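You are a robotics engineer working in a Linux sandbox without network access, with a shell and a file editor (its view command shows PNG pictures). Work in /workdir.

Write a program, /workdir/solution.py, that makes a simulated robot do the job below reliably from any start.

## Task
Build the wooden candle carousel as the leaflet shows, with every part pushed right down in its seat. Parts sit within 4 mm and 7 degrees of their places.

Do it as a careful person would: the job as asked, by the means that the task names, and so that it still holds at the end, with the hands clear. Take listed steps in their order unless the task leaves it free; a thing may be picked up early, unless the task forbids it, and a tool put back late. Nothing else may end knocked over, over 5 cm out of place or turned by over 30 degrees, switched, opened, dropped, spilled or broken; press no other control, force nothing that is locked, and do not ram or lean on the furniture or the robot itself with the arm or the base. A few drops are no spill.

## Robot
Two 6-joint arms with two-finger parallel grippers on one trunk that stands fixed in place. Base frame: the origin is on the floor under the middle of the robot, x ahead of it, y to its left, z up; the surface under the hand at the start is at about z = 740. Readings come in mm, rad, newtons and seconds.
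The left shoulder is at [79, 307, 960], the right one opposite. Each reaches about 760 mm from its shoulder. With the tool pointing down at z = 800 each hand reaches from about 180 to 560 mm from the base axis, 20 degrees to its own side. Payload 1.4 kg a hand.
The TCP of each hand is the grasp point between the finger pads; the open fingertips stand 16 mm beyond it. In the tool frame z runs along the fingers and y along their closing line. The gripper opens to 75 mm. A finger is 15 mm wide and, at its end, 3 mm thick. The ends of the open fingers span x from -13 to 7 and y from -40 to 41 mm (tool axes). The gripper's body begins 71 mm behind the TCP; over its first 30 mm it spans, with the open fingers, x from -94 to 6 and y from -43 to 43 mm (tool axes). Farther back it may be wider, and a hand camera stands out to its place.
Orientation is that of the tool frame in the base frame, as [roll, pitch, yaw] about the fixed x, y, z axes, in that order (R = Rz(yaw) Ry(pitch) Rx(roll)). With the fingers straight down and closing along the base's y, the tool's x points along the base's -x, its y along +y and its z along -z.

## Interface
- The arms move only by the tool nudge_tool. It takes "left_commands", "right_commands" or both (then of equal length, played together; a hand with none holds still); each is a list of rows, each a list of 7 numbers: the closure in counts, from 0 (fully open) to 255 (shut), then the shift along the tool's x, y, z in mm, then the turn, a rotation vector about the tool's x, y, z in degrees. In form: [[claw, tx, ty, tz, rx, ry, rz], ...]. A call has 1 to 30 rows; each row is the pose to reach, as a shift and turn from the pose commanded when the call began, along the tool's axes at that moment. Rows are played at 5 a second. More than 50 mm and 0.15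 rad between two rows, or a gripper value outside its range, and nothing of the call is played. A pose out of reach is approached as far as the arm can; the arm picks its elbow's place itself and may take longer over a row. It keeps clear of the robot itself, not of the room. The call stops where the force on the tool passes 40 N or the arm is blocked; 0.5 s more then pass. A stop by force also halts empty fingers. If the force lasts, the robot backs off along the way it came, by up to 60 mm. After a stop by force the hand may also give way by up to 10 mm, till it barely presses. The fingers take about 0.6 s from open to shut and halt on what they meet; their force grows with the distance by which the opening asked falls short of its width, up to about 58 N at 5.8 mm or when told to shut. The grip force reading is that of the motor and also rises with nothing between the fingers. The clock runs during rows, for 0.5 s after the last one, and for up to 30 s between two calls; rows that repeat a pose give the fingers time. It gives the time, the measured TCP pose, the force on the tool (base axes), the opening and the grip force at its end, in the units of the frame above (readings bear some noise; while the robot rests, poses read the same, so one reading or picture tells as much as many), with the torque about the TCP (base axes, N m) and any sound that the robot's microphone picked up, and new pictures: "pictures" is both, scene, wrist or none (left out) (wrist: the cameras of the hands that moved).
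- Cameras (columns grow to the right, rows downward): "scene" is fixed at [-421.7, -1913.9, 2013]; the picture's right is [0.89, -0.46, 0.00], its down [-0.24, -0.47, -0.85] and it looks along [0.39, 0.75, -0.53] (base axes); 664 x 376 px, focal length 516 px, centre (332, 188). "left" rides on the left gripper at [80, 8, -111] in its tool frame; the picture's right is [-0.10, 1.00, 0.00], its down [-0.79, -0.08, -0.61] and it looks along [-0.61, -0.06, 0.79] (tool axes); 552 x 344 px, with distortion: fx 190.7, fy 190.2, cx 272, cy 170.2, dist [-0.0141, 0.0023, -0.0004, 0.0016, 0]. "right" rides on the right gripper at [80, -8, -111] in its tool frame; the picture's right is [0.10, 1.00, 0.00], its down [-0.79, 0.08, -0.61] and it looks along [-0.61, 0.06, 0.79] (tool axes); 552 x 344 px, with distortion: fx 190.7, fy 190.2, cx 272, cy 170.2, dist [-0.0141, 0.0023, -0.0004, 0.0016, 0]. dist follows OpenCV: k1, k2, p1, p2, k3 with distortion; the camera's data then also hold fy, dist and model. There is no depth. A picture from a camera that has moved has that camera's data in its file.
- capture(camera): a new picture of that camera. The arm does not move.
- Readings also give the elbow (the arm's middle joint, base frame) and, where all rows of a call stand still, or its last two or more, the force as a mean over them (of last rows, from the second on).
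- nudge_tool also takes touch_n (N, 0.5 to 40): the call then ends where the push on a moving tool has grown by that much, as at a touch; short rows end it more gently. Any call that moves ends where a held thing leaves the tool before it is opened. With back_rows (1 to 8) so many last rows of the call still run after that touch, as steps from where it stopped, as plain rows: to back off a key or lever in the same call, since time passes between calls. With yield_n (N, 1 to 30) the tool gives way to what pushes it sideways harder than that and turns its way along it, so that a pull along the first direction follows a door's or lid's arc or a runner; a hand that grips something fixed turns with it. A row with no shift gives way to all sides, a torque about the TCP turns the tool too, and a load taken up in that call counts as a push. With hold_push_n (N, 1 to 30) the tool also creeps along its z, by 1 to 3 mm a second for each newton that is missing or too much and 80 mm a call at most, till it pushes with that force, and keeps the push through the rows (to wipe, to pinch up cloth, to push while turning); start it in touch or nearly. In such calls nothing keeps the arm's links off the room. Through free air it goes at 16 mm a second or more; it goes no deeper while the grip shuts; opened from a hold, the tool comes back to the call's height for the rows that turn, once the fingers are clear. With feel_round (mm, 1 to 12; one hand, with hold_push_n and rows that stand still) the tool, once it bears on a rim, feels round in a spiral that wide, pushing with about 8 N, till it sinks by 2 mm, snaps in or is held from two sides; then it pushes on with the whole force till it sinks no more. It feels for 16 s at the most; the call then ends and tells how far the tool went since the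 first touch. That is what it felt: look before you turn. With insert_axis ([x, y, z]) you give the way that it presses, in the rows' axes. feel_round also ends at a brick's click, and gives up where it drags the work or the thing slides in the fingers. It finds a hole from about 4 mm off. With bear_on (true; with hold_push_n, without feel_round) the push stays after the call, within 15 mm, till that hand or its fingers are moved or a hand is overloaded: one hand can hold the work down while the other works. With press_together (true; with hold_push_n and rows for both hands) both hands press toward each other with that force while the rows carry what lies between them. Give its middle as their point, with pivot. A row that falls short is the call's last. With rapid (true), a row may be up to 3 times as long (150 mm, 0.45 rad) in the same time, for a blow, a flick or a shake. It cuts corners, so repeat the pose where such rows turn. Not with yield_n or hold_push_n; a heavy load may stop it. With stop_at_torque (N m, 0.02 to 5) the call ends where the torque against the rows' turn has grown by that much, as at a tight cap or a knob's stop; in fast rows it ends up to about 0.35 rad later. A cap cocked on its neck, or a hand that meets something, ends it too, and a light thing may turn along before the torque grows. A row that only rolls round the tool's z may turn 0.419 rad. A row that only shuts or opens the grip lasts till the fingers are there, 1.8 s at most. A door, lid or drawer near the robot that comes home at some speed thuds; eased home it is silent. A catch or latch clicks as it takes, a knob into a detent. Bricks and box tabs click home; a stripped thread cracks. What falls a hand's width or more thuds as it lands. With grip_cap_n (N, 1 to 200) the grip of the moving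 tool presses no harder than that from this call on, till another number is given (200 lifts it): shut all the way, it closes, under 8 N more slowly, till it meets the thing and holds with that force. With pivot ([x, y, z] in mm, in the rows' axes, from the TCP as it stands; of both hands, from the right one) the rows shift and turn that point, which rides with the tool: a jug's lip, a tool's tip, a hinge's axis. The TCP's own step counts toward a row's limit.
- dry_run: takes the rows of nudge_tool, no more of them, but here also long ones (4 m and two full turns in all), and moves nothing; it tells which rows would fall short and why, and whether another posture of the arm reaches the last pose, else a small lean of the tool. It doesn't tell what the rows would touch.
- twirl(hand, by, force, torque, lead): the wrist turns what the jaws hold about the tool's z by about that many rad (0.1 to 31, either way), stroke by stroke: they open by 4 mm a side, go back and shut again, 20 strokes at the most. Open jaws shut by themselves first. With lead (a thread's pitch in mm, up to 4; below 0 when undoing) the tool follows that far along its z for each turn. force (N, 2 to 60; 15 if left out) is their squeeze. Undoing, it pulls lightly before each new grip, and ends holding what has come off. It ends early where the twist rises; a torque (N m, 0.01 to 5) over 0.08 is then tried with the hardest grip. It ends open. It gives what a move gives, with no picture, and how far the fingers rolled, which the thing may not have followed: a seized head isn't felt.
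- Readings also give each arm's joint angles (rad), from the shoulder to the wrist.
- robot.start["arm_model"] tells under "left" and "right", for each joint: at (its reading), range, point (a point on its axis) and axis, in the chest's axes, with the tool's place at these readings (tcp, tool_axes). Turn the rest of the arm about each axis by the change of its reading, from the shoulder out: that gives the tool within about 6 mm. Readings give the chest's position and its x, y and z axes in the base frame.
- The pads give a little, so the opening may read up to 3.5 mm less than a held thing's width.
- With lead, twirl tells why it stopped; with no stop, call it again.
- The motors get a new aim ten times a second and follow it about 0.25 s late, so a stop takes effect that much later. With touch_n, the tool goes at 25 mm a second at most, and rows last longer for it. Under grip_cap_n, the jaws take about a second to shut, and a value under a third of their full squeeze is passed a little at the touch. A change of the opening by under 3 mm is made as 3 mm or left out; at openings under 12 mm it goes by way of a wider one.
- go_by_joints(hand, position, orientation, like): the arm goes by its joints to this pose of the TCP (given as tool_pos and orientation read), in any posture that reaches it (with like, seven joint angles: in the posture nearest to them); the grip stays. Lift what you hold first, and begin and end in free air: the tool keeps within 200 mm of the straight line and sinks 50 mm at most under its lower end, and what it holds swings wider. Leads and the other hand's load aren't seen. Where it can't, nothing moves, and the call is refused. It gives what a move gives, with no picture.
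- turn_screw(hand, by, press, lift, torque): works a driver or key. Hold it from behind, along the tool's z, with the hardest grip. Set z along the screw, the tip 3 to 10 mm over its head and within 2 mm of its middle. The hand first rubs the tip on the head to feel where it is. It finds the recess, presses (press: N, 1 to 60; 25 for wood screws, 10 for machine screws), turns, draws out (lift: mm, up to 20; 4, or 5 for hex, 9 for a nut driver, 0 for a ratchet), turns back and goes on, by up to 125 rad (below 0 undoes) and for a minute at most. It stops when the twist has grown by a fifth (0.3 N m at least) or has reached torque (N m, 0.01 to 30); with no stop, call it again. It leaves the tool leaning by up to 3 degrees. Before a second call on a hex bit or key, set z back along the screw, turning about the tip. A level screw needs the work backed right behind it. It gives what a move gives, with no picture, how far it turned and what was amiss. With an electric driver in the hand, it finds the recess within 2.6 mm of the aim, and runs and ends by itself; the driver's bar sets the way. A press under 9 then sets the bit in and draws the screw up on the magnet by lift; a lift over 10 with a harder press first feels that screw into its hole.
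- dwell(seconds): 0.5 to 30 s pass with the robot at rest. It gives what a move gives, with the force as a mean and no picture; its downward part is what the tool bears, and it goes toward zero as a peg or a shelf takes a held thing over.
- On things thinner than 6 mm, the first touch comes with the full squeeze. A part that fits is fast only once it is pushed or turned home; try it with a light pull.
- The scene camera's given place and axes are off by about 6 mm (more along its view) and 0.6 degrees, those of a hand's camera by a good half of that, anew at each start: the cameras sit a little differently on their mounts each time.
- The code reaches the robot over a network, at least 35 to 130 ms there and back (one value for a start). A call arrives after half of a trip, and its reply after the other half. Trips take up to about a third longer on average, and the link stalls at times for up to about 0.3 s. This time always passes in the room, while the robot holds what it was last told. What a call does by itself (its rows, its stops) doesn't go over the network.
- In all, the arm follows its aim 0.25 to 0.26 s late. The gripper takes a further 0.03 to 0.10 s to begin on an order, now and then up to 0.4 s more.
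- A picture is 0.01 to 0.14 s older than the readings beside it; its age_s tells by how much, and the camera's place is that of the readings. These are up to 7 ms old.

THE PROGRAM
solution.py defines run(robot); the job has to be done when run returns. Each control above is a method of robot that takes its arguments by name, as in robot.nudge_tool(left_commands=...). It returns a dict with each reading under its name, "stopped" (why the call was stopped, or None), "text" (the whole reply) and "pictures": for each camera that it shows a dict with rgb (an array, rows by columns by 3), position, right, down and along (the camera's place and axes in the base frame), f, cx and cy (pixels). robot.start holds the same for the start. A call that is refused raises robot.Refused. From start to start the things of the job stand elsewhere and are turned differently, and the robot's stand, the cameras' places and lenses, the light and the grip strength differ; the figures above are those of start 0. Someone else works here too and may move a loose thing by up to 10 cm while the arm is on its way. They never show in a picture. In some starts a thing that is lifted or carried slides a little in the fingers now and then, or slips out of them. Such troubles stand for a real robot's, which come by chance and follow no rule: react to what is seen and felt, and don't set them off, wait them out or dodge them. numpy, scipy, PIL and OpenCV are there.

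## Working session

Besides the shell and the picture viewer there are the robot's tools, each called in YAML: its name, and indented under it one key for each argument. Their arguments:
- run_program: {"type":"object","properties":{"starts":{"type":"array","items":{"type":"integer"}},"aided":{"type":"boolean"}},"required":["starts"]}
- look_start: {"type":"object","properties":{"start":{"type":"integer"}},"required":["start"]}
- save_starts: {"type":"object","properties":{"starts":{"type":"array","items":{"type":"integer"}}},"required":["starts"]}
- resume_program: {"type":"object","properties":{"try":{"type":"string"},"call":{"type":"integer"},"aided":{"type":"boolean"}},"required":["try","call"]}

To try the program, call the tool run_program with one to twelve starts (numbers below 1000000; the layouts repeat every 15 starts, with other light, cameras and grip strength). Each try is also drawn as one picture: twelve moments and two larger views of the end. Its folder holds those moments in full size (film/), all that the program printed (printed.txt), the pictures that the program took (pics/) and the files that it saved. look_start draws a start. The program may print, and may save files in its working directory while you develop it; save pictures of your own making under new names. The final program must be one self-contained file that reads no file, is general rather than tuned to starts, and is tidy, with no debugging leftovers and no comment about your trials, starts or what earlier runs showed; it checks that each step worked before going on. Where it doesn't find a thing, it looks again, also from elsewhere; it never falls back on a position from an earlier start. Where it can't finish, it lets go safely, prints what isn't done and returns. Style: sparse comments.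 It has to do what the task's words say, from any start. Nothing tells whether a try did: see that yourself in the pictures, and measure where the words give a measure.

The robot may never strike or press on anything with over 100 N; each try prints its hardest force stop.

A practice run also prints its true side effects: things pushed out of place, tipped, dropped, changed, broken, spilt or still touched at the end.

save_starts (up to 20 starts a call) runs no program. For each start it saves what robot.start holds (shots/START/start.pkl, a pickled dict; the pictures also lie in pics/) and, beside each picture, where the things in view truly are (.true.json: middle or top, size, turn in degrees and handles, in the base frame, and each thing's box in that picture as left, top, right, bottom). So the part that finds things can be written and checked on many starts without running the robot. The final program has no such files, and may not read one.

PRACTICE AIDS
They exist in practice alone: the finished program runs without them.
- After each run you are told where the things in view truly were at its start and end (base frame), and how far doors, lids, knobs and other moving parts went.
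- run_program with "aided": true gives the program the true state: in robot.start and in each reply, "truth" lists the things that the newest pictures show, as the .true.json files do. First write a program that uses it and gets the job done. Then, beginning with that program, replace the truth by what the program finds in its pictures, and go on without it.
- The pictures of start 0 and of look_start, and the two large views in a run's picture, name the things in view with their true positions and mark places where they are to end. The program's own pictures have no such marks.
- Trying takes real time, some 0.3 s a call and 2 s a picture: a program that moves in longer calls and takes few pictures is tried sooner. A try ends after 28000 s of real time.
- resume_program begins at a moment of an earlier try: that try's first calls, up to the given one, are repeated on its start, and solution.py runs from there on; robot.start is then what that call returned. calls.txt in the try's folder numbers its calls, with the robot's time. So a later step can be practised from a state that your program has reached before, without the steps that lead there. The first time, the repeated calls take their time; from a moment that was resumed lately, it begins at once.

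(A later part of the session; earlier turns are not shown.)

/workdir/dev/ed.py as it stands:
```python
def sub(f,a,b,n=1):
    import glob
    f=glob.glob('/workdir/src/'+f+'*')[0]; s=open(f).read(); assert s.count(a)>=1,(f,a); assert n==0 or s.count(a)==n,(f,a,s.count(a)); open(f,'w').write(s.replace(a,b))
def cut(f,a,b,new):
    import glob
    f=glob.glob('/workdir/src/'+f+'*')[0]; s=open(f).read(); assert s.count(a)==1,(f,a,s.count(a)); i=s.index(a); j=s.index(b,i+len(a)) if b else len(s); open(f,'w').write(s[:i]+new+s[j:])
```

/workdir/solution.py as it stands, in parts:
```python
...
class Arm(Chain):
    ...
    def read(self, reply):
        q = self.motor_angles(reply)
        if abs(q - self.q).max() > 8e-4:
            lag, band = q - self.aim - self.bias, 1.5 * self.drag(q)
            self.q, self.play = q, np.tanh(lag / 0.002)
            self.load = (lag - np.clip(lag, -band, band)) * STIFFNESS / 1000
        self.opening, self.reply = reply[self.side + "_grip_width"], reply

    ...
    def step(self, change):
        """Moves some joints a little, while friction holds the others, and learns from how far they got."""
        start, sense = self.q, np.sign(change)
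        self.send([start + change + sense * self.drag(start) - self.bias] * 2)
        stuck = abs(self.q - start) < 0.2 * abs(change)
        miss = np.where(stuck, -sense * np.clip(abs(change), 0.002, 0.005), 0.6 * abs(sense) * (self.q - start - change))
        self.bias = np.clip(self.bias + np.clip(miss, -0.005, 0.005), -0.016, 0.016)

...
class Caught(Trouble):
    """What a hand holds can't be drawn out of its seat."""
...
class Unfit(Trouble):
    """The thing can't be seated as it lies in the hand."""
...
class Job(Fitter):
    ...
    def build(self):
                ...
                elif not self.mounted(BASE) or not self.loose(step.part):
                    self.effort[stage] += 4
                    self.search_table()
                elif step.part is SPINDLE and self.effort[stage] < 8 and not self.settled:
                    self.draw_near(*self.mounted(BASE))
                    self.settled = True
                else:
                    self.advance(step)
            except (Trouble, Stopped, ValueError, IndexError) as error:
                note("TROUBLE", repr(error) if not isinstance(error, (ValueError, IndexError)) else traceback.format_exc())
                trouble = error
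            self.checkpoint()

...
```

```bash
cd /workdir && export OMP_NUM_THREADS=1 OPENBLAS_NUM_THREADS=1 && (sh dev/allk.sh 3 5 > /tmp/allk.out 2>&1 &) ; cat dev/build.py; cat src/00_head.py src/10_arm.py src/12_motion.py
```

```text
# build.py final | dev [resume-state.pkl]
import sys,glob,re
def source(dev):
    out=[]
    for f in sorted(glob.glob('/workdir/src/*.py')):
        for l in open(f).read().split('\n'):
            if l.lstrip().startswith('#D '):
                if dev: out.append(l.replace('#D ','',1))
            else: out.append(l)
        out.append('')
    return re.sub(r'\n{4,}','\n\n\n','\n'.join(out)).rstrip('\n')+'\n'
if __name__=='__main__':
    dev=sys.argv[1]!='final'; s=source(dev)
    if dev: s+='\n\nRESUME=%r\n'%(sys.argv[2] if len(sys.argv)>2 and sys.argv[2]!='-' else None)+open('/workdir/dev/trace.py').read()+''.join(open(f).read() for f in sys.argv[3:])
    compile(s,'solution.py','exec'); open('/workdir/solution.py','w').write(s); print(len(s.split('\n')),'lines')
"""Builds the candle carousel: spindle, turntable, trees, pillars, candles, crossbar, hub, vanes."""
import collections
import contextlib
import copy
import functools
import itertools

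import cv2
import numpy as np
from scipy import ndimage
from scipy.linalg import block_diag
from scipy.spatial import ConvexHull, cKDTree
from scipy.spatial.transform import Rotation

UP = np.array([0.0, 0.0, 1.0])
EX, EY = np.eye(3)[:2]
ORIGIN = np.zeros(3)
DEG = np.pi / 180
TABLE = 740.0
SIDES = ("left", "right")
RANDOM = np.random.default_rng(0)


# ---------------------------------------------------------------- geometry

def unit(v):
    v = np.asarray(v, float)
    return v / np.maximum(np.linalg.norm(v, axis=-1, keepdims=True), 1e-12)


def norm(v):
    return np.sqrt((np.asarray(v, float) ** 2).sum(-1))


def skew(v):
    m = np.zeros(v.shape[:-1] + (3, 3))
    m[..., 2, 1], m[..., 0, 2], m[..., 1, 0] = v[..., 0], v[..., 1], v[..., 2]
    return m - m.swapaxes(-1, -2)


def rotation(v):
    v = np.asarray(v, float)
    a = np.maximum(norm(v), 1e-12)[..., None, None]
    k = skew(v) / a
    return np.eye(3) + np.sin(a) * k + (1 - np.cos(a)) * (k @ k)


def rotvec(R):
    return Rotation.from_matrix(R.reshape(-1, 3, 3)).as_rotvec().reshape(R.shape[:-1])


def pose(p=(0, 0, 0), R=np.eye(3)):
    p = np.asarray(p, float)
    T = np.zeros(np.broadcast_shapes(p.shape[:-1], R.shape[:-2]) + (4, 4))
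    T[..., :3, :3], T[..., :3, 3], T[..., 3, 3] = R, p, 1
    return T


def turn(axis, angle):
    return pose(R=rotation(np.multiply.outer(angle, axis)))


def inv(T):
    Rt = T[..., :3, :3].swapaxes(-1, -2)
    return pose(-(Rt @ T[..., :3, 3:])[..., 0], Rt)


def apply(T, P):
    P = np.asarray(P, float)
    if P.ndim == 1:
        return T[..., :3, :3] @ P + T[..., :3, 3]
    return P @ T[..., :3, :3].swapaxes(-1, -2) + T[..., None, :3, 3]


def moved(T, twist):
    """T shifted and turned about its own origin, along the outer axes."""
    return pose(T[..., :3, 3] + twist[..., :3], rotation(twist[..., 3:]) @ T[..., :3, :3])


def offset(T, origin):
    return np.concatenate([T[..., :3, 3] - origin[..., :3, 3],
                           rotvec(T[..., :3, :3] @ origin[..., :3, :3].swapaxes(-1, -2))], -1)


def shifted(T, d):
    return pose(d) @ T


def wrap(a):
    return (a + np.pi) % (2 * np.pi) - np.pi


def aimed(heading, tilt):
    """Tool orientation with level jaws, the fingers leaning by tilt toward heading."""
    return turn(UP, heading) @ turn(EY, np.pi - np.asarray(tilt))


# ---------------------------------------------------------------- arm

JOINTS = [0, 1, 3, 4, 5, 6]
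# Errors of an arm: joint zeros, sag per N m, play by last motion, play by load, the arm's mounting,
# link lengths, the camera's mounting, its lens, and what is left over in the present posture.
ZERO, SAG, PLAY, LOAD, STAND, LINK, MOUNT, LENS, REST = (
    slice(a, b) for a, b in itertools.pairwise((0, 6, 12, 18, 24, 30, 33, 39, 42, 48)))
ERRORS = 48
ERROR_MEAN = np.zeros(ERRORS)
ERROR_MEAN[SAG] = 0, 7e-4, 4e-4, 5e-3, 6e-3, 5e-3
ERROR_MEAN[PLAY] = 2.7e-3, 6e-4, 1e-4, 1e-4, 1.2e-3, 8e-4
ERROR_MEAN[LOAD] = 0, 5e-4, 0, 1e-3, 1e-3, 1e-3
ERROR_SPREAD = np.r_[0.015, 0.012, 0.012, 0.04, 0.04, 0.04, 1e-6, 2e-4, 5e-4, 2e-3, 3e-3, 2e-3, [4e-4] * 6,
                     1e-6, 1e-3, 1e-6, [1e-3] * 3, 4, 4, 4, 0.012, 0.012, 1e-6, [2e-3] * 3,
                     [2.5] * 3, [0.004] * 3, 0.006, 0.6, 0.6, [0.3] * 3, [1.2e-3] * 3]


class Chain:
    """Kinematics of one arm, with the errors between its motors and its hand."""

    def __init__(self, start, side):
        model, chest = start["arm_model"][side], np.array(start["chest position"])
        self.side, self.sign = side, 1 if side == "left" else -1
        self.at = np.array(model["at"])[JOINTS]
        self.low, self.high = np.array(model["range"])[JOINTS].T
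        self.points = np.array(model["point"])[JOINTS] + chest
        self.axes = unit(np.array(model["axis"])[JOINTS])
        self.tool = pose(np.array(model["tcp"]) + chest,
                         Rotation.from_matrix(np.array(model["tool_axes"]).T).as_matrix())
        roll = self.tool[:3, 2]
        wrist = self.points[5] + roll * ((self.points[4] - self.points[5]) @ roll)
        self.wrist = apply(inv(self.tool), wrist)
        self.reach0 = norm((self.points[1] - self.points[0])[:2])
        self.links = norm(np.diff([*self.points[1:4], wrist], axis=0))
        self.plain0 = self.plain_angles(self.tool)[0]
        self.sense = np.sign(np.diag(self.plain_angles(self.fk(self.at + 0.01 * np.eye(6)))[0] - self.plain0))
        along = unit([-0.6095, -0.0600 * self.sign, 0.7906])
        right = unit(np.cross([-0.7868, -0.0770 * self.sign, -0.6123], along))
        self.mount0 = pose([80, 8.2 * self.sign, -111], np.array([right, np.cross(along, right), along]).T)
        self.error, self.cast = ERROR_MEAN.copy(), np.ones(3)

    def frames(self, q):
        q = np.asarray(q, float)
        R = rotation((q - self.at)[..., None] * self.axes)
        steps = pose(self.points - (R @ self.points[..., None])[..., 0], R)
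        for j in range(1, 6):
            steps[..., j, :, :] = steps[..., j - 1, :, :] @ steps[..., j, :, :]
        points = (steps[..., :3, :3] @ self.points[..., None])[..., 0] + steps[..., :3, 3]
        axes = (steps[..., :3, :3] @ self.axes[..., None])[..., 0]
        return points, axes, steps[..., 5, :, :] @ self.tool

    def fk(self, q):
        return self.frames(q)[2]

    def jacobian(self, q, point=None):
        points, axes, T = self.frames(q)
        return np.c_[np.cross(axes, (T[:3, 3] if point is None else point) - points), axes].T

    def plain_angles(self, T):
        w = apply(T, self.wrist) - [*self.points[0, :2], self.points[1, 2]]
        azimuth = np.arctan2(w[..., 1], w[..., 0])
        R = rotation(np.multiply.outer(-azimuth, UP)) @ T[..., :3, :3]
        pitch = np.arctan2(R[..., 0, 2], -R[..., 2, 2])
        a, b, c = self.links
        r = np.hypot(w[..., 0], w[..., 1]) - self.reach0 - c * np.sin(pitch)
        z = w[..., 2] + c * np.cos(pitch)
        bend = (r * r + z * z - a * a - b * b) / (2 * a * b)
        elbow = np.arccos(np.clip(bend, -1, 1))
        upper = np.arctan2(z, r) + np.arctan2(b * np.sin(elbow), a + b * np.cos(elbow))
        angles = [azimuth, upper, elbow, pitch - upper + elbow, np.arcsin(np.clip(R[..., 1, 2], -1, 1)),
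                  np.arctan2(R[..., 1, 0], R[..., 1, 1])]
        return np.stack(angles, -1), bend

    def ik(self, T):
        """Joint angles, and the least room (rad) that they leave to a limit; below 0 is out of reach."""
        angles, bend = self.plain_angles(T)
        q = self.at + self.sense * (angles - self.plain0)
        room = np.minimum(q - self.low, self.high - q).min(-1)
        straightest = 0.4 + abs(self.error[ZERO][3])
        return q, np.minimum(room, 0.5 * (angles[..., 2] - straightest) - np.maximum(bend - 1, 0))

    def weight_torque(self, q):
        P, axes, T = self.frames(q)
        masses = [(P[..., 1, :] + P[..., 2, :]) / 2, (P[..., 2, :] + P[..., 3, :]) / 2,
                  (P[..., 3, :] + P[..., 4, :]) / 2, P[..., 5, :], apply(T, [-35.0, 0, -100])]
        torque = 0
        for k, (centre, kg) in enumerate(zip(masses, (1.3, 1.0, 0.45, 0.4, 0.8))):
            moment = (np.cross(centre[..., None, :] - P, -UP) * axes).sum(-1)
            torque = torque + 9.81e-3 * kg * moment * (np.arange(6) <= k + 1)
        return torque

    def hand(self, q, play=0, error=None, load=0):
        """Where the tool truly is at these motor angles."""
        e = self.error if error is None else error
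        torque = self.weight_torque(q) + load
        P, _, T = self.frames(q + e[..., ZERO] + e[..., SAG] * torque + e[..., PLAY] * play
                              + e[..., LOAD] * np.tanh(torque / 0.1))
        T = shifted(T, (np.diff(P[..., 1:5, :], axis=-2) * e[..., LINK, None]).sum(-2))
        stand = pose(self.points[0])
        return moved(moved(stand, e[..., STAND]) @ inv(stand) @ T, e[..., REST])

    def mount(self, error=None):
        return moved(self.mount0, (self.error if error is None else error)[..., MOUNT])

    def solve(self, T, rounds=1):
        """Motor angles that truly bring the tool to T, and their room."""
        q, room = self.ik(T)
        for _ in range(rounds):
            q, room = self.ik(T @ inv(self.hand(q)) @ self.fk(q))
        return q, room

    def error_jacobian(self, q, play, camera):
        e = self.error + np.r_[np.zeros((1, ERRORS)), 1e-5 * np.eye(ERRORS)]
        T = self.hand(q, play, e) @ (self.mount(e) if camera else np.eye(4))
        return offset(T[1:], T[0]).T / 1e-5

    def motor_angles(self, reading):
        """Joint readings, refined by the finer reading of the tool's place."""
        q = np.array(reading[self.side + "_joint angles"])[JOINTS]
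        T = pose(reading[self.side + "_tool_pos"],
                 Rotation.from_euler("xyz", reading[self.side + "_orientation"]).as_matrix())
        w = np.r_[[1 / 0.08] * 3, [1 / 4e-4] * 3]
        J = self.jacobian(q) * w[:, None]
        return q + np.linalg.solve(J.T @ J + np.eye(6) / 4e-4 ** 2, J.T @ (w * offset(T, self.fk(q))))


# The joints are springs with friction: N mm per rad, and how far they trail their aim, bare and for each N m.
STIFFNESS = np.array([80, 80, 80, 10, 10, 10]) * 1e3
DRAG = np.array([4.2, 4.6, 4, 8.2, 7.5, 6.2]) * 1e-3
DRAG_BY_LOAD = np.array([0, 1.35, 0.8, 1.5, 0, 0]) * 1e-3
STEP_SPREAD = np.array([1.5, 3.5, 3.5, 3.3, 2.3, 3]) * 1e-3
OPEN = 75.0


class Stopped(Exception):
    pass


class Arm(Chain):
    """Moves one arm by its joints."""

    def __init__(self, robot, side):
        super().__init__(robot.start, side)
        self.robot, self.other, self.claw = robot, None, 0
        self.q = self.aim = self.motor_angles(robot.start)
        self.play, self.bias, self.load = np.zeros(6), np.zeros(6), np.zeros(6)
        self.read(robot.start)

    @property
    def place(self):
        return self.hand(self.q, self.play, load=self.load)

    def drag(self, q):
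        return DRAG + DRAG_BY_LOAD * abs(self.weight_torque(q))

    def read(self, reply):
        q = self.motor_angles(reply)
        if abs(q - self.q).max() > 8e-4:
            lag, band = q - self.aim - self.bias, 1.5 * self.drag(q)
            self.q, self.play = q, np.tanh(lag / 0.002)
            self.load = (lag - np.clip(lag, -band, band)) * STIFFNESS / 1000
        self.opening, self.reply = reply[self.side + "_grip_width"], reply

    def send(self, aims, claws=None, **options):
        claws = np.broadcast_to(self.claw if claws is None else claws, len(aims))
        steps = [self.path(pair, 44) for pair in itertools.pairwise([self.aim, *aims])]
        aims, claws = np.concatenate(steps), np.repeat(claws, [len(s) for s in steps])
        for k in range(0, len(aims), 30):
            T = inv(self.fk(self.aim)) @ self.fk(aims[k:k + 30])
            rows = np.c_[claws[k:k + 30], T[:, :3, 3], rotvec(T[:, :3, :3]) / DEG]
            try:
                reply = self.robot.nudge_tool(**{self.side + "_commands": rows.tolist()}, **options)
            except self.robot.Refused as refusal:
                raise Stopped(str(refusal)) from refusal
            self.aim, self.claw = aims[k:k + 30][-1], claws[k:k + 30][-1]
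            self.read(reply)
            self.other.read(reply)
            if reply["stopped"]:
                self.aim = self.q
                raise Stopped(reply["stopped"])

    def lead(self, Q):
        """Aims that make the joints follow Q in spite of their friction."""
        at, sense, aims = self.q, np.zeros(6), []
        for q, drag in zip(Q, self.drag(np.array(Q))):
            go = abs(q - at) > 1.5e-3
            at, sense = np.where(go, q, at), np.where(go, np.sign(q - at), sense)
            aims.append(q + sense * drag - self.bias)
        return np.array(aims), sense

    def follow(self, Q, push=None, claws=None, **options):
        """Goes along motor angles, a row each. push is the force (N) on a point that each row adds."""
        aims, sense = self.lead(Q)
        if push is not None:
            extra = np.array([self.jacobian(q, p)[:3].T @ f / STIFFNESS for q, p, f in zip(Q, *push)])
            aims = aims + extra * next((s for s in (1, 0.8, 0.6, 0.4, 0.2) if self.allows(aims + s * extra)), 0)
        self.send(aims, claws, **options)
        return sense

    def allows(self, Q):
        T = self.fk(Q)
        return self.ik(T)[1].min() > 0.003 - 0.1 * (Q[:, 2].min() < 0.6) and CHEST.distance(apply(T, BODY_TIPS)).min() > 2

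    def path(self, corners, step):
        """Rows through these motor angles."""
        rows = []
        for a, b in itertools.pairwise(corners):
            T = self.fk(np.linspace(a, b, 21))
            d = offset(T[1:], T[:-1])
            count = int(20 * max(norm(d[:, :3]).max() / step, norm(d[:, 3:]).max() / min(0.13, step / 300))) + 1
            rows += list(np.linspace(a, b, count + 1)[1:])
        return rows

    def line(self, T, step):
        """Motor angles along the straight way to T."""
        start = self.place
        d = offset(T, start)
        count = int(max(norm(d[:3]) / step, norm(d[3:]) / min(0.1, step / 100))) + 1
        Q, slack = self.solve(moved(start, np.linspace(0, 1, count + 1)[1:, None] * d), 2)
        if slack.min() < min(self.ik(self.fk(self.q))[1], 0) - 0.02:
            raise Stopped("out of reach")
        return list(Q)

    def move(self, Q):
        """Goes through free air, and learns from where it ends how the joints lie off their aims."""
        start = self.q
        sense = self.follow([*Q, Q[-1]])
        miss = self.q - Q[-1]
        if abs(miss).max() > 0.1:
            raise Stopped("the arm fell short")
        if abs(miss).max() > 0.024:
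            #D note("  resync", self.side, miss / DEG, self.q / DEG)
            self.sync()
            self.follow([Q[-1]] * 3)
        else:
            sure = (abs(Q[-1] - start) > 0.02) & (sense == np.sign(Q[-1] - start))
            self.bias = np.clip(self.bias + sure * (0.25 * np.clip(miss, -0.01, 0.01) - 0.1 * self.bias), -0.009, 0.009)

    def step(self, change):
        """Moves some joints a little, while friction holds the others, and learns from how far they got."""
        start, sense = self.q, np.sign(change)
        self.send([start + change + sense * self.drag(start) - self.bias] * 2)
        stuck = abs(self.q - start) < 0.2 * abs(change)
        miss = np.where(stuck, -sense * np.clip(abs(change), 0.002, 0.005), 0.6 * abs(sense) * (self.q - start - change))
        self.bias = np.clip(self.bias + np.clip(miss, -0.005, 0.005), -0.016, 0.016)

    def home_in(self, point, target, height, tolerance):
        """Brings a point of the tool to where the shoulder alone would lower it, by about height, onto target."""
        for _ in range(9):
            p = apply(self.place, point)
            J = self.jacobian(self.q, p)[:3]
            level = (J - np.outer(J[:, 1], J[2] / J[2, 1]))[:2].T
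            levers = norm(level) + 1e-6
            pairs = [list(pair) for pair in itertools.combinations((0, 2, 3, 4), 2)]
            joints = [1] + min(pairs, key=lambda k: (STEP_SPREAD[k] * levers[k] + 40 / levers[k]).sum()
                               / (abs(np.linalg.det(unit(level[k]))) + 1e-6))
            change = np.zeros(6)
            change[joints] = np.linalg.solve(J[:, joints], target - p)
            miss, sink = change * levers, -change[1] * J[2, 1]
            change[abs(miss) < tolerance] = 0
            if height and sink < 0.35 * height:
                change[:] = 0
            if abs(sink - height) > 1.2 + 0.3 * height:
                change[1] = (height - sink) / J[2, 1]
            if not change.any():
                break
            self.step(change)
        #D note("    home_in", _, miss, sink)

    def lower(self, point, height, rows):
        """Brings a point of the tool to this height by the shoulder alone, so that friction holds the other joints."""
        p = apply(self.place, point)
        change = (height - p[2]) / self.jacobian(self.q, p)[2, 1]
        turns = np.r_[np.arange(rows) + 1, rows] / rows * change + np.sign(change) * self.drag(self.q)[1]
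        self.send(self.q - self.bias + np.outer(turns, np.eye(6)[1]))

    def feel_down(self, point, heights):
        """Lowers a point of the tool to these heights until the other joints give way. Tells whether they have."""
        start = self.q
        for height in heights:
            self.lower(point, height, 2)
            if norm(self.jacobian(self.q, apply(self.place, point))[:3] @ ((self.q - start) * [1, 0, 1, 1, 1, 1])) > 0.3:
                return True
        return False

    def relax(self):
        self.send([self.q - self.bias] * 2)

    def sync(self):
        """Makes the robot's aim the pose that the arm is in."""
        q, T = self.q, self.fk(self.q)
        with contextlib.suppress(self.robot.Refused):
            self.read(self.robot.go_by_joints(hand=self.side, position=T[:3, 3].tolist(),
                                              orientation=Rotation.from_matrix(T[:3, :3]).as_euler("xyz").tolist()))
            self.aim, self.bias, self.load = q, np.zeros(6), np.zeros(6)

    def grip(self, opening, force=None, rows=1):
        claw = 255 * (1 - np.clip(opening, 0, OPEN) / OPEN)
        self.send([self.aim] * rows, claw, **({} if force is None else {"grip_cap_n": force}))

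    def view(self):
        picture = self.robot.capture(camera=self.side)["pictures"][self.side]
        return View(picture, self, self.q, self.play, self.opening)
```

```bash
cd /workdir && cat src/64_move.py src/75_seat.py
```

```text
# ---------------------------------------------------------------- moving about

VANTAGES = (55, 45), (20, 65), (80, 15), (0, 45), (45, 0), (15, 15), (0, 0)


class Trouble(Exception):
    """Something isn't as planned, and the step has to be planned anew."""


class Caught(Trouble):
    """What a hand holds can't be drawn out of its seat."""


class Mover:
    """Moves one arm at a time between the things."""

    def __init__(self, arms, world):
        self.arms, self.world = arms, world

    def held(self, arm):
        return next((t for t in self.world.things if t.holder is arm), None)

    def has_lost(self, arm):
        thing = self.held(arm)
        return thing is not None and arm.opening < max(0.5 * thing.width - 1, 1)

    def rooms(self, but=()):
        return [Room(self.world, arm, but) for arm in self.arms]

    def room(self, arm):
        return Room(self.world, arm, spacing=5, postures=[arm.other.q])

    def go(self, arm, q):
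        room, held = self.room(arm), self.held(arm)
        if room.gaps(q[None], arm.opening, held)[0] < -2:
            raise Trouble("something is in the way")
        way = room.way(arm.q, q, arm.opening, held, 24) or room.way(arm.q, q, arm.opening, held, 10)
        if way is None:
            raise Trouble("no free way")
        rows = [arm.q] + [q for leg in itertools.pairwise(way) for q in [*arm.path(leg, 32), leg[1]]][:-1]
        gaps = ndimage.minimum_filter1d(room.gaps(np.array(rows), arm.opening, held), 3)
        arm.move([q for (a, b), gap in zip(itertools.pairwise(rows), gaps) for q in np.linspace(a, b, 2 + (gap < 23) + (gap < 13))[1:]])

    def park(self, arm):
        if not is_parked(arm):
            self.go(arm, parked(arm))

    def travel(self, arm, T):
        q, slack = arm.solve(T, 2)
        if slack < 0.003:
            raise Trouble("out of reach")
        try:
            self.park(arm.other)
        except Trouble:
            self.park(arm)
            self.park(arm.other)
        self.go(arm, q)

    def vantage(self, arm, T, opening):
        """A free pose behind and above T."""
        poses = np.array([[shifted(T @ pose([0, 0, -back * t]), UP * up * t) for t in (1, 0.6, 0.3)] for back, up in VANTAGES])
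        Q, slack = arm.solve(poses)
        room, held = Room(self.world, arm, spacing=5), self.held(arm)
        gaps = np.minimum(room.gaps(Q[:, 0], arm.opening, held), 8 + room.gaps(Q.reshape(-1, 6), opening, held).reshape(-1, 3).min(1))
        return poses[np.argmax(np.minimum(gaps, 15) - 99 * (slack[:, :1] < [0.01, 0.05]).sum(1)), 0]

    def viewpoint(self, arm, point, bearing, floor):
        """A free pose, no lower than floor, from which the hand's camera sees the point past the fingers."""
        n = 8000
        heading = np.arctan2(*(point - arm.points[0])[1::-1]) + bearing + RANDOM.normal(0, 0.3, n)
        slope, distance = RANDOM.uniform(0.5, 1.4, n), RANDOM.uniform(170, 480, n)
        T = (aimed(heading + RANDOM.normal(0, 0.35, n), RANDOM.uniform(-0.4, 1.1, n))
             @ turn(EX, RANDOM.normal(0, 0.3, n)) @ turn(UP, RANDOM.normal(0, 0.4, n)))
        ray = np.c_[np.cos(heading) * np.cos(slope), np.sin(heading) * np.cos(slope), -np.sin(slope)]
        T[:, :3, 3] = point - ray * distance[:, None] - T[:, :3, :3] @ arm.mount()[:3, 3]
        x, y, z = apply(inv(T @ arm.mount()), point).T
        Q, slack = arm.solve(T)
        good = (abs(x) < 0.7 * z) & (abs(y + 0.38 * z) < 0.14 * z) & (slack > 0.12) & (T[:, 2, 3] > floor) & (T[:, 2, 3] < 1150)
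        k = cheapest(np.where(good, distance / 100 + 2 * abs(slope - 1), np.inf), 40, 0.1)
        k = k[Room(self.world, arm, spacing=5).gaps(Q[k], arm.opening, self.held(arm)) > 20] if len(k) else k
        return T[k[0]] if len(k) else None

    def post_lookout(self, worker, poses, sights, screens):
        """Brings the other hand's camera to where it sees these points from the side, while the worker is in these poses."""
        arm, point, n = worker.other, sights.mean(0), 12000
        heading = np.arctan2(*(point - arm.points[0])[1::-1]) + RANDOM.uniform(-1.3, 1.3, n)
        slope, distance = RANDOM.uniform(0.2, 1, n), RANDOM.uniform(170, 480, n)
        rays = aimed(heading, np.pi / 2 - slope)
        in_picture = turn(EY, RANDOM.normal(0, 0.3, n)) @ turn(EX, RANDOM.uniform(-0.62, -0.2, n))
        T = pose(point - rays[:, :3, 2] * distance[:, None]) @ rays @ turn(UP, RANDOM.normal(np.pi / 2, 0.7, n)) @ in_picture
        x, y, z = np.moveaxis(apply(inv(T), sights), -1, 0)
        across = unit((point - (poses[0] @ worker.mount())[:3, 3]) * [1, 1, 0])
        cost = distance / 70 + 2 * abs(slope - 0.6) + 5 * (np.c_[np.cos(heading), np.sin(heading)] @ across[:2]) ** 2
        cost += 4 * ((abs(x) > 1.1 * z) | (y < -0.8 * z) | (y > -0.1 * z)).mean(1)
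        eyes, T = T[:, :3, 3], T @ inv(arm.mount())
        Q, slack = arm.ik(T)
        cost += penalty(slack, 0.1, 0.2) + np.where((T[:, 2, 3] < 1170) & (T[:, 0, 3] > 190), 0, np.inf)
        room, free = Room(self.world, arm, spacing=5, postures=[worker.q, *worker.solve(poses)[0]]), []
        for k in np.array_split(cheapest(cost, 4000, 0.8), 10):
            if len(free) < 30 and len(k):
                k = k[room.links(Q[k]) > 15]
                Q[k], slack = arm.solve(T[k])
                cost[k] += penalty(room.gaps(Q[k], arm.opening), 15, 28) + penalty(slack, 0.05, 0.1)
                free += list(k[np.isfinite(cost[k])])
        screens = screens + hand_bodies(poses[0], worker.opening)
        free = sorted(sorted(free, key=cost.take)[:50], key=lambda k: cost[k] + 8 * hides(screens, eyes[k], sights, 2).mean())
        #D note("  lookout", np.isfinite(cost).sum(), len(free), *[f"c{cost[k]:.1f} hid {hides(screens, eyes[k], sights, 2).mean():.1f} d{distance[k]:.0f} el{slope[k] / DEG:.0f} az{wrap(heading[k] - np.arctan2(*across[1::-1])) / DEG:.0f}" for k in free[:1]])
        for k in free[:4]:
            with contextlib.suppress(Trouble):
                return self.go(arm, Q[k])

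    def get_clear(self, arm):
        """Draws what the hand holds out of any seat, then moves the hand a little, the way that leaves it most room."""
        room, held = self.room(arm), self.held(arm)
        if held:
            Q, slack = arm.solve(shifted(arm.place, np.outer(np.arange(0, 180, 6), UP)), 2)
            free = (room.load(held.part, arm.hand(Q) @ held.local) > 0.5).argmax()
            if free and slack[:free + 1].min() > -0.04:
                arm.move(list(Q[1:free + 1].clip(arm.low, arm.high)))
            elif free and room.load(held.part, shifted(held.place, 6 * np.array([EX, -EX, EY, -EY]))).max() < -1:
                raise Caught
        if room.gaps(arm.q[None], arm.opening, held)[0] < (5 if held else 12):
            back = -arm.place[:3, 2]
            ways = [arm.solve(shifted(arm.place, np.outer([4, 10, 20, 35], d))) for d in (UP, unit(UP + back), back)]
            merit = [room.gaps(Q, arm.opening, held).clip(max=12).sum() - 999 * (slack.min() < 0.01) for Q, slack in ways]
            if max(merit) > -500:
                arm.move(list(ways[np.argmax(merit)][0]))

# ---------------------------------------------------------------- seating

TRIES = 1.2 * np.array([(0, 0), (0, 0), (-1, 0), (1, 0), (0, 1), (0, -1), (-2, 0), (2, 0)])


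def towards(A, B, count):
    return list(moved(A, np.linspace(0, 1, count + 1)[1:, None] * offset(B, A)))


class Unfit(Trouble):
    """The thing can't be seated as it lies in the hand."""


class Fitting:
    """Brings the thing in one hand into a seat, while the other hand's camera watches from the side."""

    def __init__(self, job, thing, step, seat):
        self.job, self.world, self.thing, self.arm, self.step, self.seat = job, job.world, thing, thing.holder, step, seat
        self.holder, = job.mounted(step.holder)
        self.tip = TIPS.get(thing.part, ORIGIN)

    def goal(self, above=0.0):
        return shifted(self.holder.place @ self.seat, UP * above)

    def tool(self, place):
        return place @ inv(self.thing.local)

    def post_lookout(self, place):
        poses = self.tool(np.array([place, self.goal(), self.goal(self.step.lift)]))
        sights = apply(self.goal(4), (self.step.mouths[:, None] + 7 * ring(1, 1)).reshape(-1, 3))
        screens = [t.body for t in self.world.things if t.seat is not None]
        self.job.post_lookout(self.arm, np.r_[poses, poses[1:2] @ BACK], sights, screens)
        self.watch()

    def look(self):
        views = [arm.view() for arm in (self.arm.other, self.arm) if arm is self.arm or not is_parked(arm)]
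        guides = [t for part in self.step.guides for t in self.job.mounted(part) if t is not self.thing]
        return self.job.see(views, [self.thing, *guides])

    def watch(self):
        if self.job.has_lost(self.arm):
            raise Trouble("the thing has left the hand")
        scores = self.look()
        if scores.get(self.thing, 1) < 0.15 or scores.get(self.holder, 1) < self.holder.least:
            raise Trouble("the thing or its holder isn't where it should be")

    def ease_and_watch(self):
        self.arm.relax()
        self.world.loosen(self.thing, 0.4 * IN_HAND, sway(self.thing)[1])
        for pillar in self.job.mounted(PILLAR) * (self.thing.part is CROSSBAR):
            self.world.loosen(pillar, 0.3 * sway(pillar)[0])
        self.watch()

    def press(self, places, forces):
        """Leads the thing through these places, pushing with these forces."""
        places, forces = np.array([*places, places[-1]]), np.array([*forces, forces[-1]])
        Q, slack = self.arm.solve(self.tool(places), 2)
        k = slack > -0.005
        if not k[-1]:
            raise Trouble("out of reach")
        self.arm.follow(Q[k], (apply(places[k], self.tip), forces[k]))

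    def tried_off(self, k):
        side = unit(self.arm.place[:3, 1] * [1, 1, 0])
        return TRIES[k] @ [np.cross(side, UP), side]

    def line_up(self, point, mouth):
        """Holds a point of the thing just over a mouth, which is a pose that each look corrects."""
        arm, thing = self.arm, self.thing
        for look in range(4):
            T, before = shifted(mouth(), UP * 5) @ pose(-point), apply(thing.place, point)
            if not look or norm(offset(T, thing.place) * [0.005, 0.005, 0.003, 1, 1, 1]) > 0.045:
                arm.move(arm.line(self.tool(T), 8))
            arm.home_in(apply(thing.local, point), mouth()[:3, 3], 4, 0.4)
            #D self.where("   homed", mouth() @ pose(-point), point)
            if look == 3 or look and norm((apply(thing.place, point) - before) * [1, 1, 0.3]) < 2:
                return
            self.watch()
            #D self.where("   seen", mouth() @ pose(-point), point)

    def has_entered(self, point, mouth):
        """Looks whether a point of the thing has sunk into a mouth. If not, lifts it again."""
        self.ease_and_watch()
        #D self.where("   entered?", mouth() @ pose(-point), point)
        sunk_by = mouth()[:3, 3] - apply(self.thing.place, point)
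        if sunk_by[2] > 3 and norm(sunk_by[:2]) < 8:
            return True
        self.arm.move(self.arm.line(shifted(self.arm.place, UP * max(6 + sunk_by[2], 3)), 4))
        return False

    def slip_in(self):
        """Leans a peg so that its edge dips into the hole, slides it to the wall and stands it up."""
        arm, thing, (angle, lead, push) = self.arm, self.thing, PEGS[self.thing.part]

        def leaning(way, shift, by):
            return moved(self.goal(self.step.depth), np.r_[shift, np.cross(UP, way) * by])

        side = unit(self.tool(self.goal())[:3, 1] * [1, 1, 0])
        T = self.tool(np.array([leaning(s * side, UP * z - s * side * lead, angle) for s in (1, -1) for z in (5, -2)]))
        Q, slack = arm.solve(T)
        room = Room(self.world, arm)
        merit = np.min([room.fingers(T, arm.opening) + 4, room.body(T), room.links(Q), 100 * slack], 0).reshape(2, 2).min(1)
        way = side * (1, -1)[merit.argmax()]
        angle *= 0.6 if merit.max() < 3 else 1
        self.post_lookout(leaning(way, UP * 5, angle))
        for k in range(len(TRIES)):
            self.line_up(ORIGIN, lambda: leaning(way, self.tried_off(k) - way * lead, angle))
            level = self.goal(self.step.depth)[2, 3]
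            if arm.feel_down(thing.local[:3, 3], level - np.array([1, 3, 5])):
                off = self.tried_off(k) + UP * np.clip(thing.place[2, 3] - level, -3, 1)
                touching, dipped, upright, inside = (leaning(way, off + shift, by) for shift, by in (
                    (-way * lead, angle), (0.5 * way - 0.5 * UP, angle), (-2.5 * UP, 0), (-6.5 * UP, 0)))
                #D self.where("   touch", leaning(way, -way * lead, angle))
                self.press(towards(touching, dipped, 4), [0.18 * j * way - UP * push for j in range(1, 5)])
                #D self.where("   slid", leaning(way, ORIGIN, angle))
                self.press(towards(dipped, upright, 6) + towards(upright, inside, 2),
                           [0.12 * max(5 - j, 0) * way - UP * push for j in range(8)])
            if self.has_entered(ORIGIN, lambda: self.goal(self.step.depth)):
                return
        raise Trouble("the hole wasn't found")

    def peck(self, point, mouth):
        """Lowers a point of the thing into a mouth; where it doesn't sink, tries round about."""
        arm, thing = self.arm, self.thing
        for k in range(len(TRIES)):
            self.line_up(point, lambda: shifted(mouth(), self.tried_off(k)))
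            level = mouth()[2, 3]
            for depth in (3, 7):
                arm.lower(apply(thing.local, point), level - depth, 3)
                #D self.where("   sunk", mouth() @ pose(-point), point)
            if -4.5 < apply(thing.place, point)[2] - level < -1.8:
                self.press([shifted(thing.place, -UP * 2.5)], [-UP * 2.5])
                #D self.where("   pushed", mouth() @ pose(-point), point)
            if self.has_entered(point, mouth):
                return
        raise Trouble("the hole wasn't found")

    def check_pillars(self):
        """Looks afresh whether the pillars stand upright in their seats."""
        views = [arm.view() for arm in self.job.arms]
        leans = pose(UP * 12) @ turn(UP, np.arange(12) * np.pi / 6) @ turn(EX, 0.17) @ pose(-UP * 8)
        for pillar in self.job.mounted(PILLAR):
            seat, others = STEP_OF[PILLAR].seats[pillar.seat], self.world.bodies([pillar])
            _, upright = examine(PILLAR, self.holder.place @ seat, views, others, SEATED)
            T, leaning = max((examine(PILLAR, T, views, others, 2.5 * SEATED, False) for T in self.holder.place @ seat @ leans),
                             key=lambda fit: fit[1])
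            #D note("  pillar", round(upright, 2), round(leaning, 2), np.arccos(T[2, 2]) / DEG)
            if leaning > max(upright + 0.02, 0.42) and T[2, 2] < 0.995:
                self.job.lay(pillar, T)
                pillar.seat = None
                raise Trouble("a pillar leans")
            if self.thing.retries:
                self.world.put(pillar, seat, [0.4, 0.4, 0.4, 0.02, 0.02, 0], self.holder)

    def span_pillars(self):
        """Brings the crossbar, which is on the spindle, over the peg near the hand and then over the far one."""
        end = np.sign(inv(self.thing.local)[0, 3])
        pillars = sorted(self.job.mounted(PILLAR), key=lambda t: norm(t.middle - apply(self.thing.place, 78 * end * EX)))

        def on_peg(k):
            tip = apply(pillars[k].place, UP * 151)
            along = unit((tip - pillars[1 - k].place[:3, 3]) * [1, 1, 0]) * end * (-1) ** k
            return pose(tip, np.array([along, np.cross(UP, along), UP]).T) @ turn(EY, end * 11 / 156)

        self.peck(78 * end * EX, lambda: on_peg(0))
        self.peck(-78 * end * EX, lambda: on_peg(1))

    def enter(self):
        part = self.thing.part
        if part in PEGS:
            self.slip_in()
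        else:
            self.post_lookout(self.goal(self.step.depth + 5))
            if part is CROSSBAR:
                self.check_pillars()
            if part is VANE:
                self.peck(self.tip, self.goal)
            else:
                spindle, = self.job.mounted(SPINDLE)
                self.peck(ORIGIN, lambda: pose(apply(spindle.place, UP * 189), self.goal()[:3, :3]))
        if part is CROSSBAR:
            self.span_pillars()
        if part in PEGS or part is VANE:
            self.world.loosen(self.holder, [0, 0, 0, 0, 0, 0.1 * (self.holder.part in WHEELS)])
            self.world.pin(self.thing, self.holder, self.seat, [0.7, 0.7, 999, 99, 99, 99])

    def push_home(self):
        """Brings a thing that has entered its seat right down."""
        arm, thing, step = self.arm, self.thing, self.step
        if thing.place[2, 3] > self.goal(30)[2, 3]:
            arm.move(arm.line(self.tool(self.goal(6)), 8))
        for k in range(3):
            down = self.goal(-1.5)
            count = int(abs(thing.place[2, 3] - down[2, 3]) / 4) + 1
            rock = [moved(down, np.r_[0, 0, 0, 0.025 * k * d]) for d in (EX, EY, -EX, -EY)] * bool(k)
            with contextlib.suppress(Stopped):
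                self.press(towards(thing.place, down, count) + rock + [down] * 2,
                           [-UP * (1.5 + k)] * count + [-UP * step.push * (1 + 0.4 * k)] * (2 + len(rock)))
            #D self.where("   pressed", self.goal())
            self.ease_and_watch()
            #D self.where("   eased", self.goal())
            proud = thing.place[2, 3] - self.goal()[2, 3]
            if proud < 2 + 0.3 * k:
                return
        if proud > step.depth - 3:
            raise Trouble("it didn't go in")

    def release(self):
        """Lets go and sees whether the thing sits right."""
        job, world, thing = self.job, self.world, self.thing
        world.hand_over(thing, self.holder)
        world.loosen(thing, [0.7, 0.7, 1, 0.02, 0.02, 0.03 * bool(thing.part.turns)])
        thing.seat = min(job.free_seats(self.step), key=lambda k: norm((self.step.seats[k] - self.seat)[:3, 3]))
        thing.releases += 1
        job.let_go(self.arm, opening_for(thing.width))
        if self.look().get(thing, 1) < 0.3 and job.look_for(thing, []) and thing.seat is None:
            raise Trouble("it has left its seat")
        #D self.where("  released", self.goal())
        if not sits_in(thing, self.goal(), 2 + 0.5 * thing.releases):
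            thing.seat = None
            raise Trouble("it doesn't sit right")
        play = 0.4 + 0.6 * np.array(SWAY.get(thing.part, [0] * 6)[:3])
        world.pin(thing, self.holder, self.seat, np.r_[play, 0.02, 0.02, 0.05 if thing.part is VANE else 99])


def sits_in(thing, seat, slack):
    """Whether the thing stands in this seat, and is proud of it by no more than slack."""
    L = inv(seat) @ thing.place
    twisted = L[0, 0] < 0.97 if thing.part is VANE else abs(L[0, 0]) < 0.99 and thing.part is CROSSBAR
    return norm(L[:2, 3]) < (9 if seat[2, 3] > TABLE + 100 else 6) and -10 < L[2, 3] < slack and L[2, 2] > 0.985 and not twisted


class Fitter(Handler):
    """Knows the seats, and which of them are taken."""

    def mounted(self, part):
        return [t for t in self.world.all(part) if t.seat is not None or part is BASE]

    def free_seats(self, step):
        return [k for k in range(len(step.seats)) if all(t.seat != k for t in self.mounted(step.part))]

    def open_seats(self, step):
        """All ways in which a part could sit in a free seat, in its holder's frame, and their costs. Far seats come first."""
        holder, = self.mounted(step.holder)
        free = np.array([step.seats[k] for k in self.free_seats(step)])
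        near = -(holder.place @ free)[:, 0, 3] * (step.holder is BASE)
        return (free[:, None] @ step.turns).reshape(-1, 4, 4), np.repeat((near - near.min()) / 12, len(step.turns))

    def entered_seat(self, thing, step):
        """The free seat that the thing has entered, if any."""
        holder, = self.mounted(step.holder)
        depth = 16.6 - 78 * abs(thing.place[2, 0]) if step.part is CROSSBAR else step.depth
        for k in self.free_seats(step):
            if sits_in(thing, holder.place @ step.seats[k], depth - 3):
                turns = step.seats[k] @ step.turns
                return turns[np.argmax((holder.place @ turns)[:, :3, 0] @ thing.place[:3, 0])]

    def seat(self, thing, step):
        """Brings the thing in a hand to the seat that suits its grip best, pushes it home and lets go."""
        arm, (holder,) = thing.holder, self.mounted(step.holder)
        seat = self.entered_seat(thing, step)
        if seat is None:
            self.get_clear(arm)
            seats, cost = self.open_seats(step)
            cost = cost + self.goal_costs(arm, thing, holder.place @ seats, step)
            if not np.isfinite(cost).any():
                raise Unfit
            fitting = Fitting(self, thing, step, seats[cost.argmin()])
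            #D note("seat", thing.part.name, fitting.goal()[:3, 3], round(cost.min(), 1))
            self.approach(arm, fitting.tool(fitting.goal(step.lift)), fitting.goal()[:3, 3])
            if self.goal_costs(arm, thing, fitting.goal()[None], step, 0.02)[0] == np.inf:
                raise Trouble("the seat doesn't suit the grip any more")
            self.travel(arm, fitting.tool(fitting.goal(step.lift)))
            fitting.enter()
        else:
            fitting = Fitting(self, thing, step, seat)
            #D note("seat", thing.part.name, fitting.goal()[:3, 3], "engaged")
            fitting.post_lookout(thing.place)
        fitting.push_home()
        fitting.release()
```

```bash
cd /workdir && cat src/60_survey.py src/30_calib.py; cat /tmp/allk.out
```

```text
# ---------------------------------------------------------------- survey

# From the shoulder, outward positive: azimuth, radius, height, tilt, lean, roll.
SURVEY = [(48, 480, 1015, 32, 0, 95), (22, 530, 1010, 41, 12, 105), (-6, 520, 1030, 39, -12, 100), (-34, 540, 1015, 42, 5, 90),
          (-55, 380, 1020, 18, 0, 20), (-30, 290, 1015, 4, -14, -45), (-8, 400, 1070, 28, 10, 0), (12, 240, 1010, -2, 0, 25),
          (45, 320, 1030, 12, 16, -20), (30, 500, 1020, 36, -8, -90), (0, 540, 1010, 41, 10, -105), (-28, 500, 1040, 38, -10, -100),
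          (-48, 520, 1015, 38, 0, -80)]


def survey_poses(arm):
    poses = []
    for azimuth, radius, height, tilt, lean, roll in SURVEY:
        azimuth, lean, roll = np.array([azimuth, lean, roll]) * arm.sign * DEG
        spot = [*arm.points[0, :2] + radius * np.array([np.cos(azimuth), np.sin(azimuth)]), height]
        poses.append(pose(spot) @ aimed(azimuth, tilt * DEG) @ turn(EX, lean) @ turn(UP, roll))
    return np.array(poses)


def survey(arms):
    """Pictures of the table from well above all things, one arm at a time."""
    views = [arm.view() for arm in arms]
    for arm in arms:
        arm.move(arm.path([arm.q, parked(arm)], 40))
    for arm in arms:
        for q in arm.solve(survey_poses(arm))[0]:
            arm.move(arm.path([arm.q, q], 40))
            views.append(arm.view())
        arm.move(arm.path([arm.q, parked(arm)], 40))
    return views

# ---------------------------------------------------------------- calibration

def features(view):
    """SIFT features of the picture and of its view from above: pixels, descriptors, is it bare table."""
    grey = np.log(view.rgb.mean(2, dtype=np.float32) + 8)
    free = view.clear_of_hand
    smooth = cv2.GaussianBlur(view.rgb.astype(np.float32), (0, 0), 1.5)
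    tint = (smooth.max(2) - smooth.min(2)) / (smooth.max(2) + 10)
    bare = cv2.erode((tint < 0.2).astype(np.uint8), np.ones((15, 15)))
    ground = np.stack(np.meshgrid(np.arange(120, 900, 1.3), np.arange(-480, 480, 1.3) + view.eye[1], TABLE), -1)[:, :, 0]
    upright = np.stack(np.meshgrid(np.arange(0, grey.shape[1] - 1, 0.6), np.arange(0, grey.shape[0] - 1, 0.6)), -1)
    found = []
    for grid in (upright, view.project(ground)):
        grid = grid.astype(np.float32)
        image = sample(grey, grid)
        detail = cv2.GaussianBlur(image, (0, 0), 1.0) - cv2.GaussianBlur(image, (0, 0), 10)
        detail /= np.sqrt(cv2.GaussianBlur(detail ** 2, (0, 0), 10) + 0.02 ** 2)
        mask = sample(free, grid) * view.inside(grid, 5)
        keys, marks = cv2.SIFT_create(1500, contrastThreshold=0.03).detectAndCompute(
            np.clip(128 + 50 * detail, 0, 255).astype(np.uint8), mask.astype(np.uint8))
        if len(keys) < 5:
            found.append(None)
            continue
        uv = sample(grid, np.array([k.pt for k in keys]) - 0.25).astype(float)
        found.append((uv, np.sqrt(marks / marks.sum(1, keepdims=True)), sample(bare, uv) > 0))
    return found


def matches(views):
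    found = [features(v) for v in views]
    pairs = []
    for i, j in itertools.combinations(range(len(views)), 2):
        rows = []
        for a, b in zip(found[i], found[j]):
            if a and b:
                alike = a[1] @ b[1].T
                best, each = alike.argmax(1), np.arange(len(alike))
                mutual, first = alike.argmax(0)[best] == each, 1 - alike[each, best]
                alike[each, best] = 0
                k = np.nonzero(mutual & (first < 0.6 * (1 - alike.max(1))))[0]
                rows.append(np.c_[a[0][k], b[0][best[k]], a[2][k] & b[2][best[k]]])
        if rows and sum(map(len, rows)) >= 12:
            pairs.append((i, j, np.concatenate(rows)))
    return pairs


def pair_terms(a, b, rows, scale):
    """Robust normal equations that two views' common points give for the two cameras."""
    da, db, gap = a.rays(rows[:, :2]), b.rays(rows[:, 2:4]), b.eye - a.eye
    c = (da * db).sum(1)
    sa = np.clip((da @ gap - c * (db @ gap)) / np.maximum(1 - c * c, 1e-4), 100, 1200)
    sb = np.clip((c * (da @ gap) - db @ gap) / np.maximum(1 - c * c, 1e-4), 100, 1200)
    P = (a.eye + da * sa[:, None] + b.eye + db * sb[:, None]) / 2
    by_point, by_camera, r = np.zeros((len(P), 4, 3)), np.zeros((len(P), 4, 18)), np.zeros((len(P), 4))
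    for k, v in enumerate((a, b)):
        r[:, 2 * k:2 * k + 2] = v.project(P) - rows[:, 2 * k:2 * k + 2]
        for m in range(2):
            by_point[:, 2 * k + m], by_camera[:, 2 * k + m, 9 * k:9 * k + 9] = v.slopes(P, np.eye(2)[[m] * len(P)])
    U, S, Vt = np.linalg.svd(by_point)
    across = U[:, :, 3]
    upward = np.einsum("nik,nk->ni", U[:, :, :3], Vt[:, :, 2] / np.maximum(S, 1e-4))
    spread = norm(upward)
    miss = (across * r).sum(1)
    high = (P[:, 2] - TABLE - (upward * r).sum(1)) / spread
    weight = (1 + (miss / scale) ** 2) ** -2 * (sa > 100) * (sb > 100)
    flat = weight * (1 + (high / scale) ** 2) ** -2 * rows[:, 4] * (P[:, 0] < 680) * (abs(P[:, 2] - TABLE) < 40 * scale)
    J = np.r_[np.einsum("ni,nij->nj", across, by_camera), -np.einsum("ni,nij->nj", upward / spread[:, None], by_camera)]
    w = np.r_[weight, flat] / 0.6 ** 2
    return J.T @ (J * w[:, None]), J.T @ (w * np.r_[miss, high])


def calibrate(chains, views):
    """Fits both arms' errors to the points that the views have in common. Gives their covariance."""
    pairs = matches(views)
    n = 2 * ERRORS + 6 * len(views)
    prior = np.r_[ERROR_SPREAD, ERROR_SPREAD, np.tile(ERROR_SPREAD[REST], len(views))] ** -2.0
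    for scale in (40, 25, 16, 10, 6, 4, 3, 2, 1.5, 1.2, 1.2, 1.2):
        H, g, M = np.zeros((9 * len(views),) * 2), np.zeros(9 * len(views)), np.zeros((9 * len(views), n))
        for i, j, rows in pairs:
            k = np.r_[9 * i:9 * i + 9, 9 * j:9 * j + 9]
            Hk, gk = pair_terms(views[i], views[j], rows, scale)
            H[np.ix_(k, k)] += Hk
            g[k] += gk
        for i, v in enumerate(views):
            J, first = v.jacobian(), SIDES.index(v.chain.side) * ERRORS
            M[9 * i:9 * i + 9, first:first + REST.start] = J[:, :REST.start]
            M[9 * i:9 * i + 9, 2 * ERRORS + 6 * i:2 * ERRORS + 6 * i + 6] = J[:, REST]
        now = np.concatenate([c.error - ERROR_MEAN for c in chains] + [v.rest for v in views])
        unit_scale = prior ** -0.5
        covariance = np.linalg.inv((M * unit_scale).T @ H @ (M * unit_scale) + np.eye(n)) * np.outer(unit_scale, unit_scale)
        step = -covariance @ (M.T @ g + prior * now)
        for chain, d in zip(chains, step[:2 * ERRORS].reshape(2, -1)):
            chain.error += d
        for v, d in zip(views, step[2 * ERRORS:].reshape(-1, 6)):
            v.rest += d
            v.update()
    return covariance[:2 * ERRORS, :2 * ERRORS]
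```

```bash
cd /workdir && export OMP_NUM_THREADS=1 OPENBLAS_NUM_THREADS=1 && sleep 60; cat /tmp/allk.out; python3 - <<'E'
exec(open('/workdir/dev/ed.py').read())
sub('80','''            except (Trouble, Stopped, ValueError, IndexError) as error:
''','''            except (Trouble, Stopped, ValueError, IndexError, cv2.error) as error:
                print(f"At {self.arms[0].reply['time']:.0f} s, {step.part.name if step else 'last look'}: {error}; planning anew.")
''')
sub('64','raise Caught\n','raise Caught("the thing is caught in its seat")\n')
sub('75','raise Unfit\n','raise Unfit("no seat suits the grip")\n')
E
python3 dev/build.py final; grep -n "#" solution.py | grep -v "# -----" ; grep -n "open(\|pickle\|truth\|note(" solution.py; python3 -m pyflakes solution.py 2>&1 | head; awk 'length>140' solution.py | wc -l
```

```text
The carousel is built.;5 t 1305 cpu 69 {'trou': 0, 't0': 28.500000000000004, 'spin': 1, 'turn': 1, 'tree': 4, 'pill': 2, 'cand': 4, 'cros': 1, 'hub': 1, 'vane': 7} trouble 0 tight 0;
3089 lines
282:# Errors of an arm: joint zeros, sag per N m, play by last motion, play by load, the arm's mounting,
283:# link lengths, the camera's mounting, its lens, and what is left over in the present posture.
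405:# The joints are springs with friction: N mm per rad, and how far they trail their aim, bare and for each N m.
675:PEGS = {SPINDLE: (0.15, 1.8, 3), TREE: (0.17, 1.4, 2), PILLAR: (0.15, 2, 3), CANDLE: (0.15, 2, 2.5)}  # lean, lead (mm), push (N)
925:PICTURE_SPREAD = np.array([0.15, 0.15, 0.3])  # px: shift and swelling of one thing in one picture
1503:    cost[(goals[:, 2, 2] < 0.1) & (abs(T[:, 2, 1]) > 0.6)] = np.inf  # the lower finger would keep it from toppling
1560:        least = 17.6 if self.part is HUB and lift else 0  # the ball will turn the hub, but not carry it
1729:# From the shoulder, outward positive: azimuth, radius, height, tilt, lean, roll.
python3.13: No module named pyflakes
2
```

```bash
cd /workdir && sleep 45; cat /tmp/allk.out; ps aux | grep -c "[k]in"; awk 'length>140' solution.py; python3 - <<'E'
import ast,re
s=open('/workdir/solution.py').read(); t=ast.parse(s)
names=[n.name for n in ast.walk(t) if isinstance(n,(ast.FunctionDef,ast.ClassDef))]
for n in t.body:
    if isinstance(n,ast.Assign):
        names+=[x.id for tt in n.targets for x in ast.walk(tt) if isinstance(x,ast.Name)]
    if isinstance(n,(ast.Import,ast.ImportFrom)): names+=[a.asname or a.name for a in n.names]
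print([n for n in set(names) if len(re.findall(r'\b'+n+r'\b',s))<2])
E
```

```text
The carousel is built.;5 t 1305 cpu 69 {'trou': 0, 't0': 28.500000000000004, 'spin': 1, 'turn': 1, 'tree': 4, 'pill': 2, 'cand': 4, 'cros': 1, 'hub': 1, 'vane': 7} trouble 0 tight 0;
The carousel is built.;3 t 1465 cpu 107 {'trou': 0, 't0': 0.0, 'spin': 1, 'turn': 1, 'tree': 4, 'pill': 2, 'cand': 4, 'cros': 2, 'hub': 3, 'vane': 10} trouble 0 tight 0;
0
                far = moved(shifted(far, UP * RANDOM.uniform(30, 200) + inward), RANDOM.normal(size=6) * [1, 1, 0, 0.01, 0.01, 0.01] * min(k, 40))
        return (np.array([4, 4, 2.5, 0.15, 0.15, 0.07]) if part is VANE else leeway(part) * [1, 1, 1, 1, 1, part.turns or thing.lies]), part.middle
['run']
```

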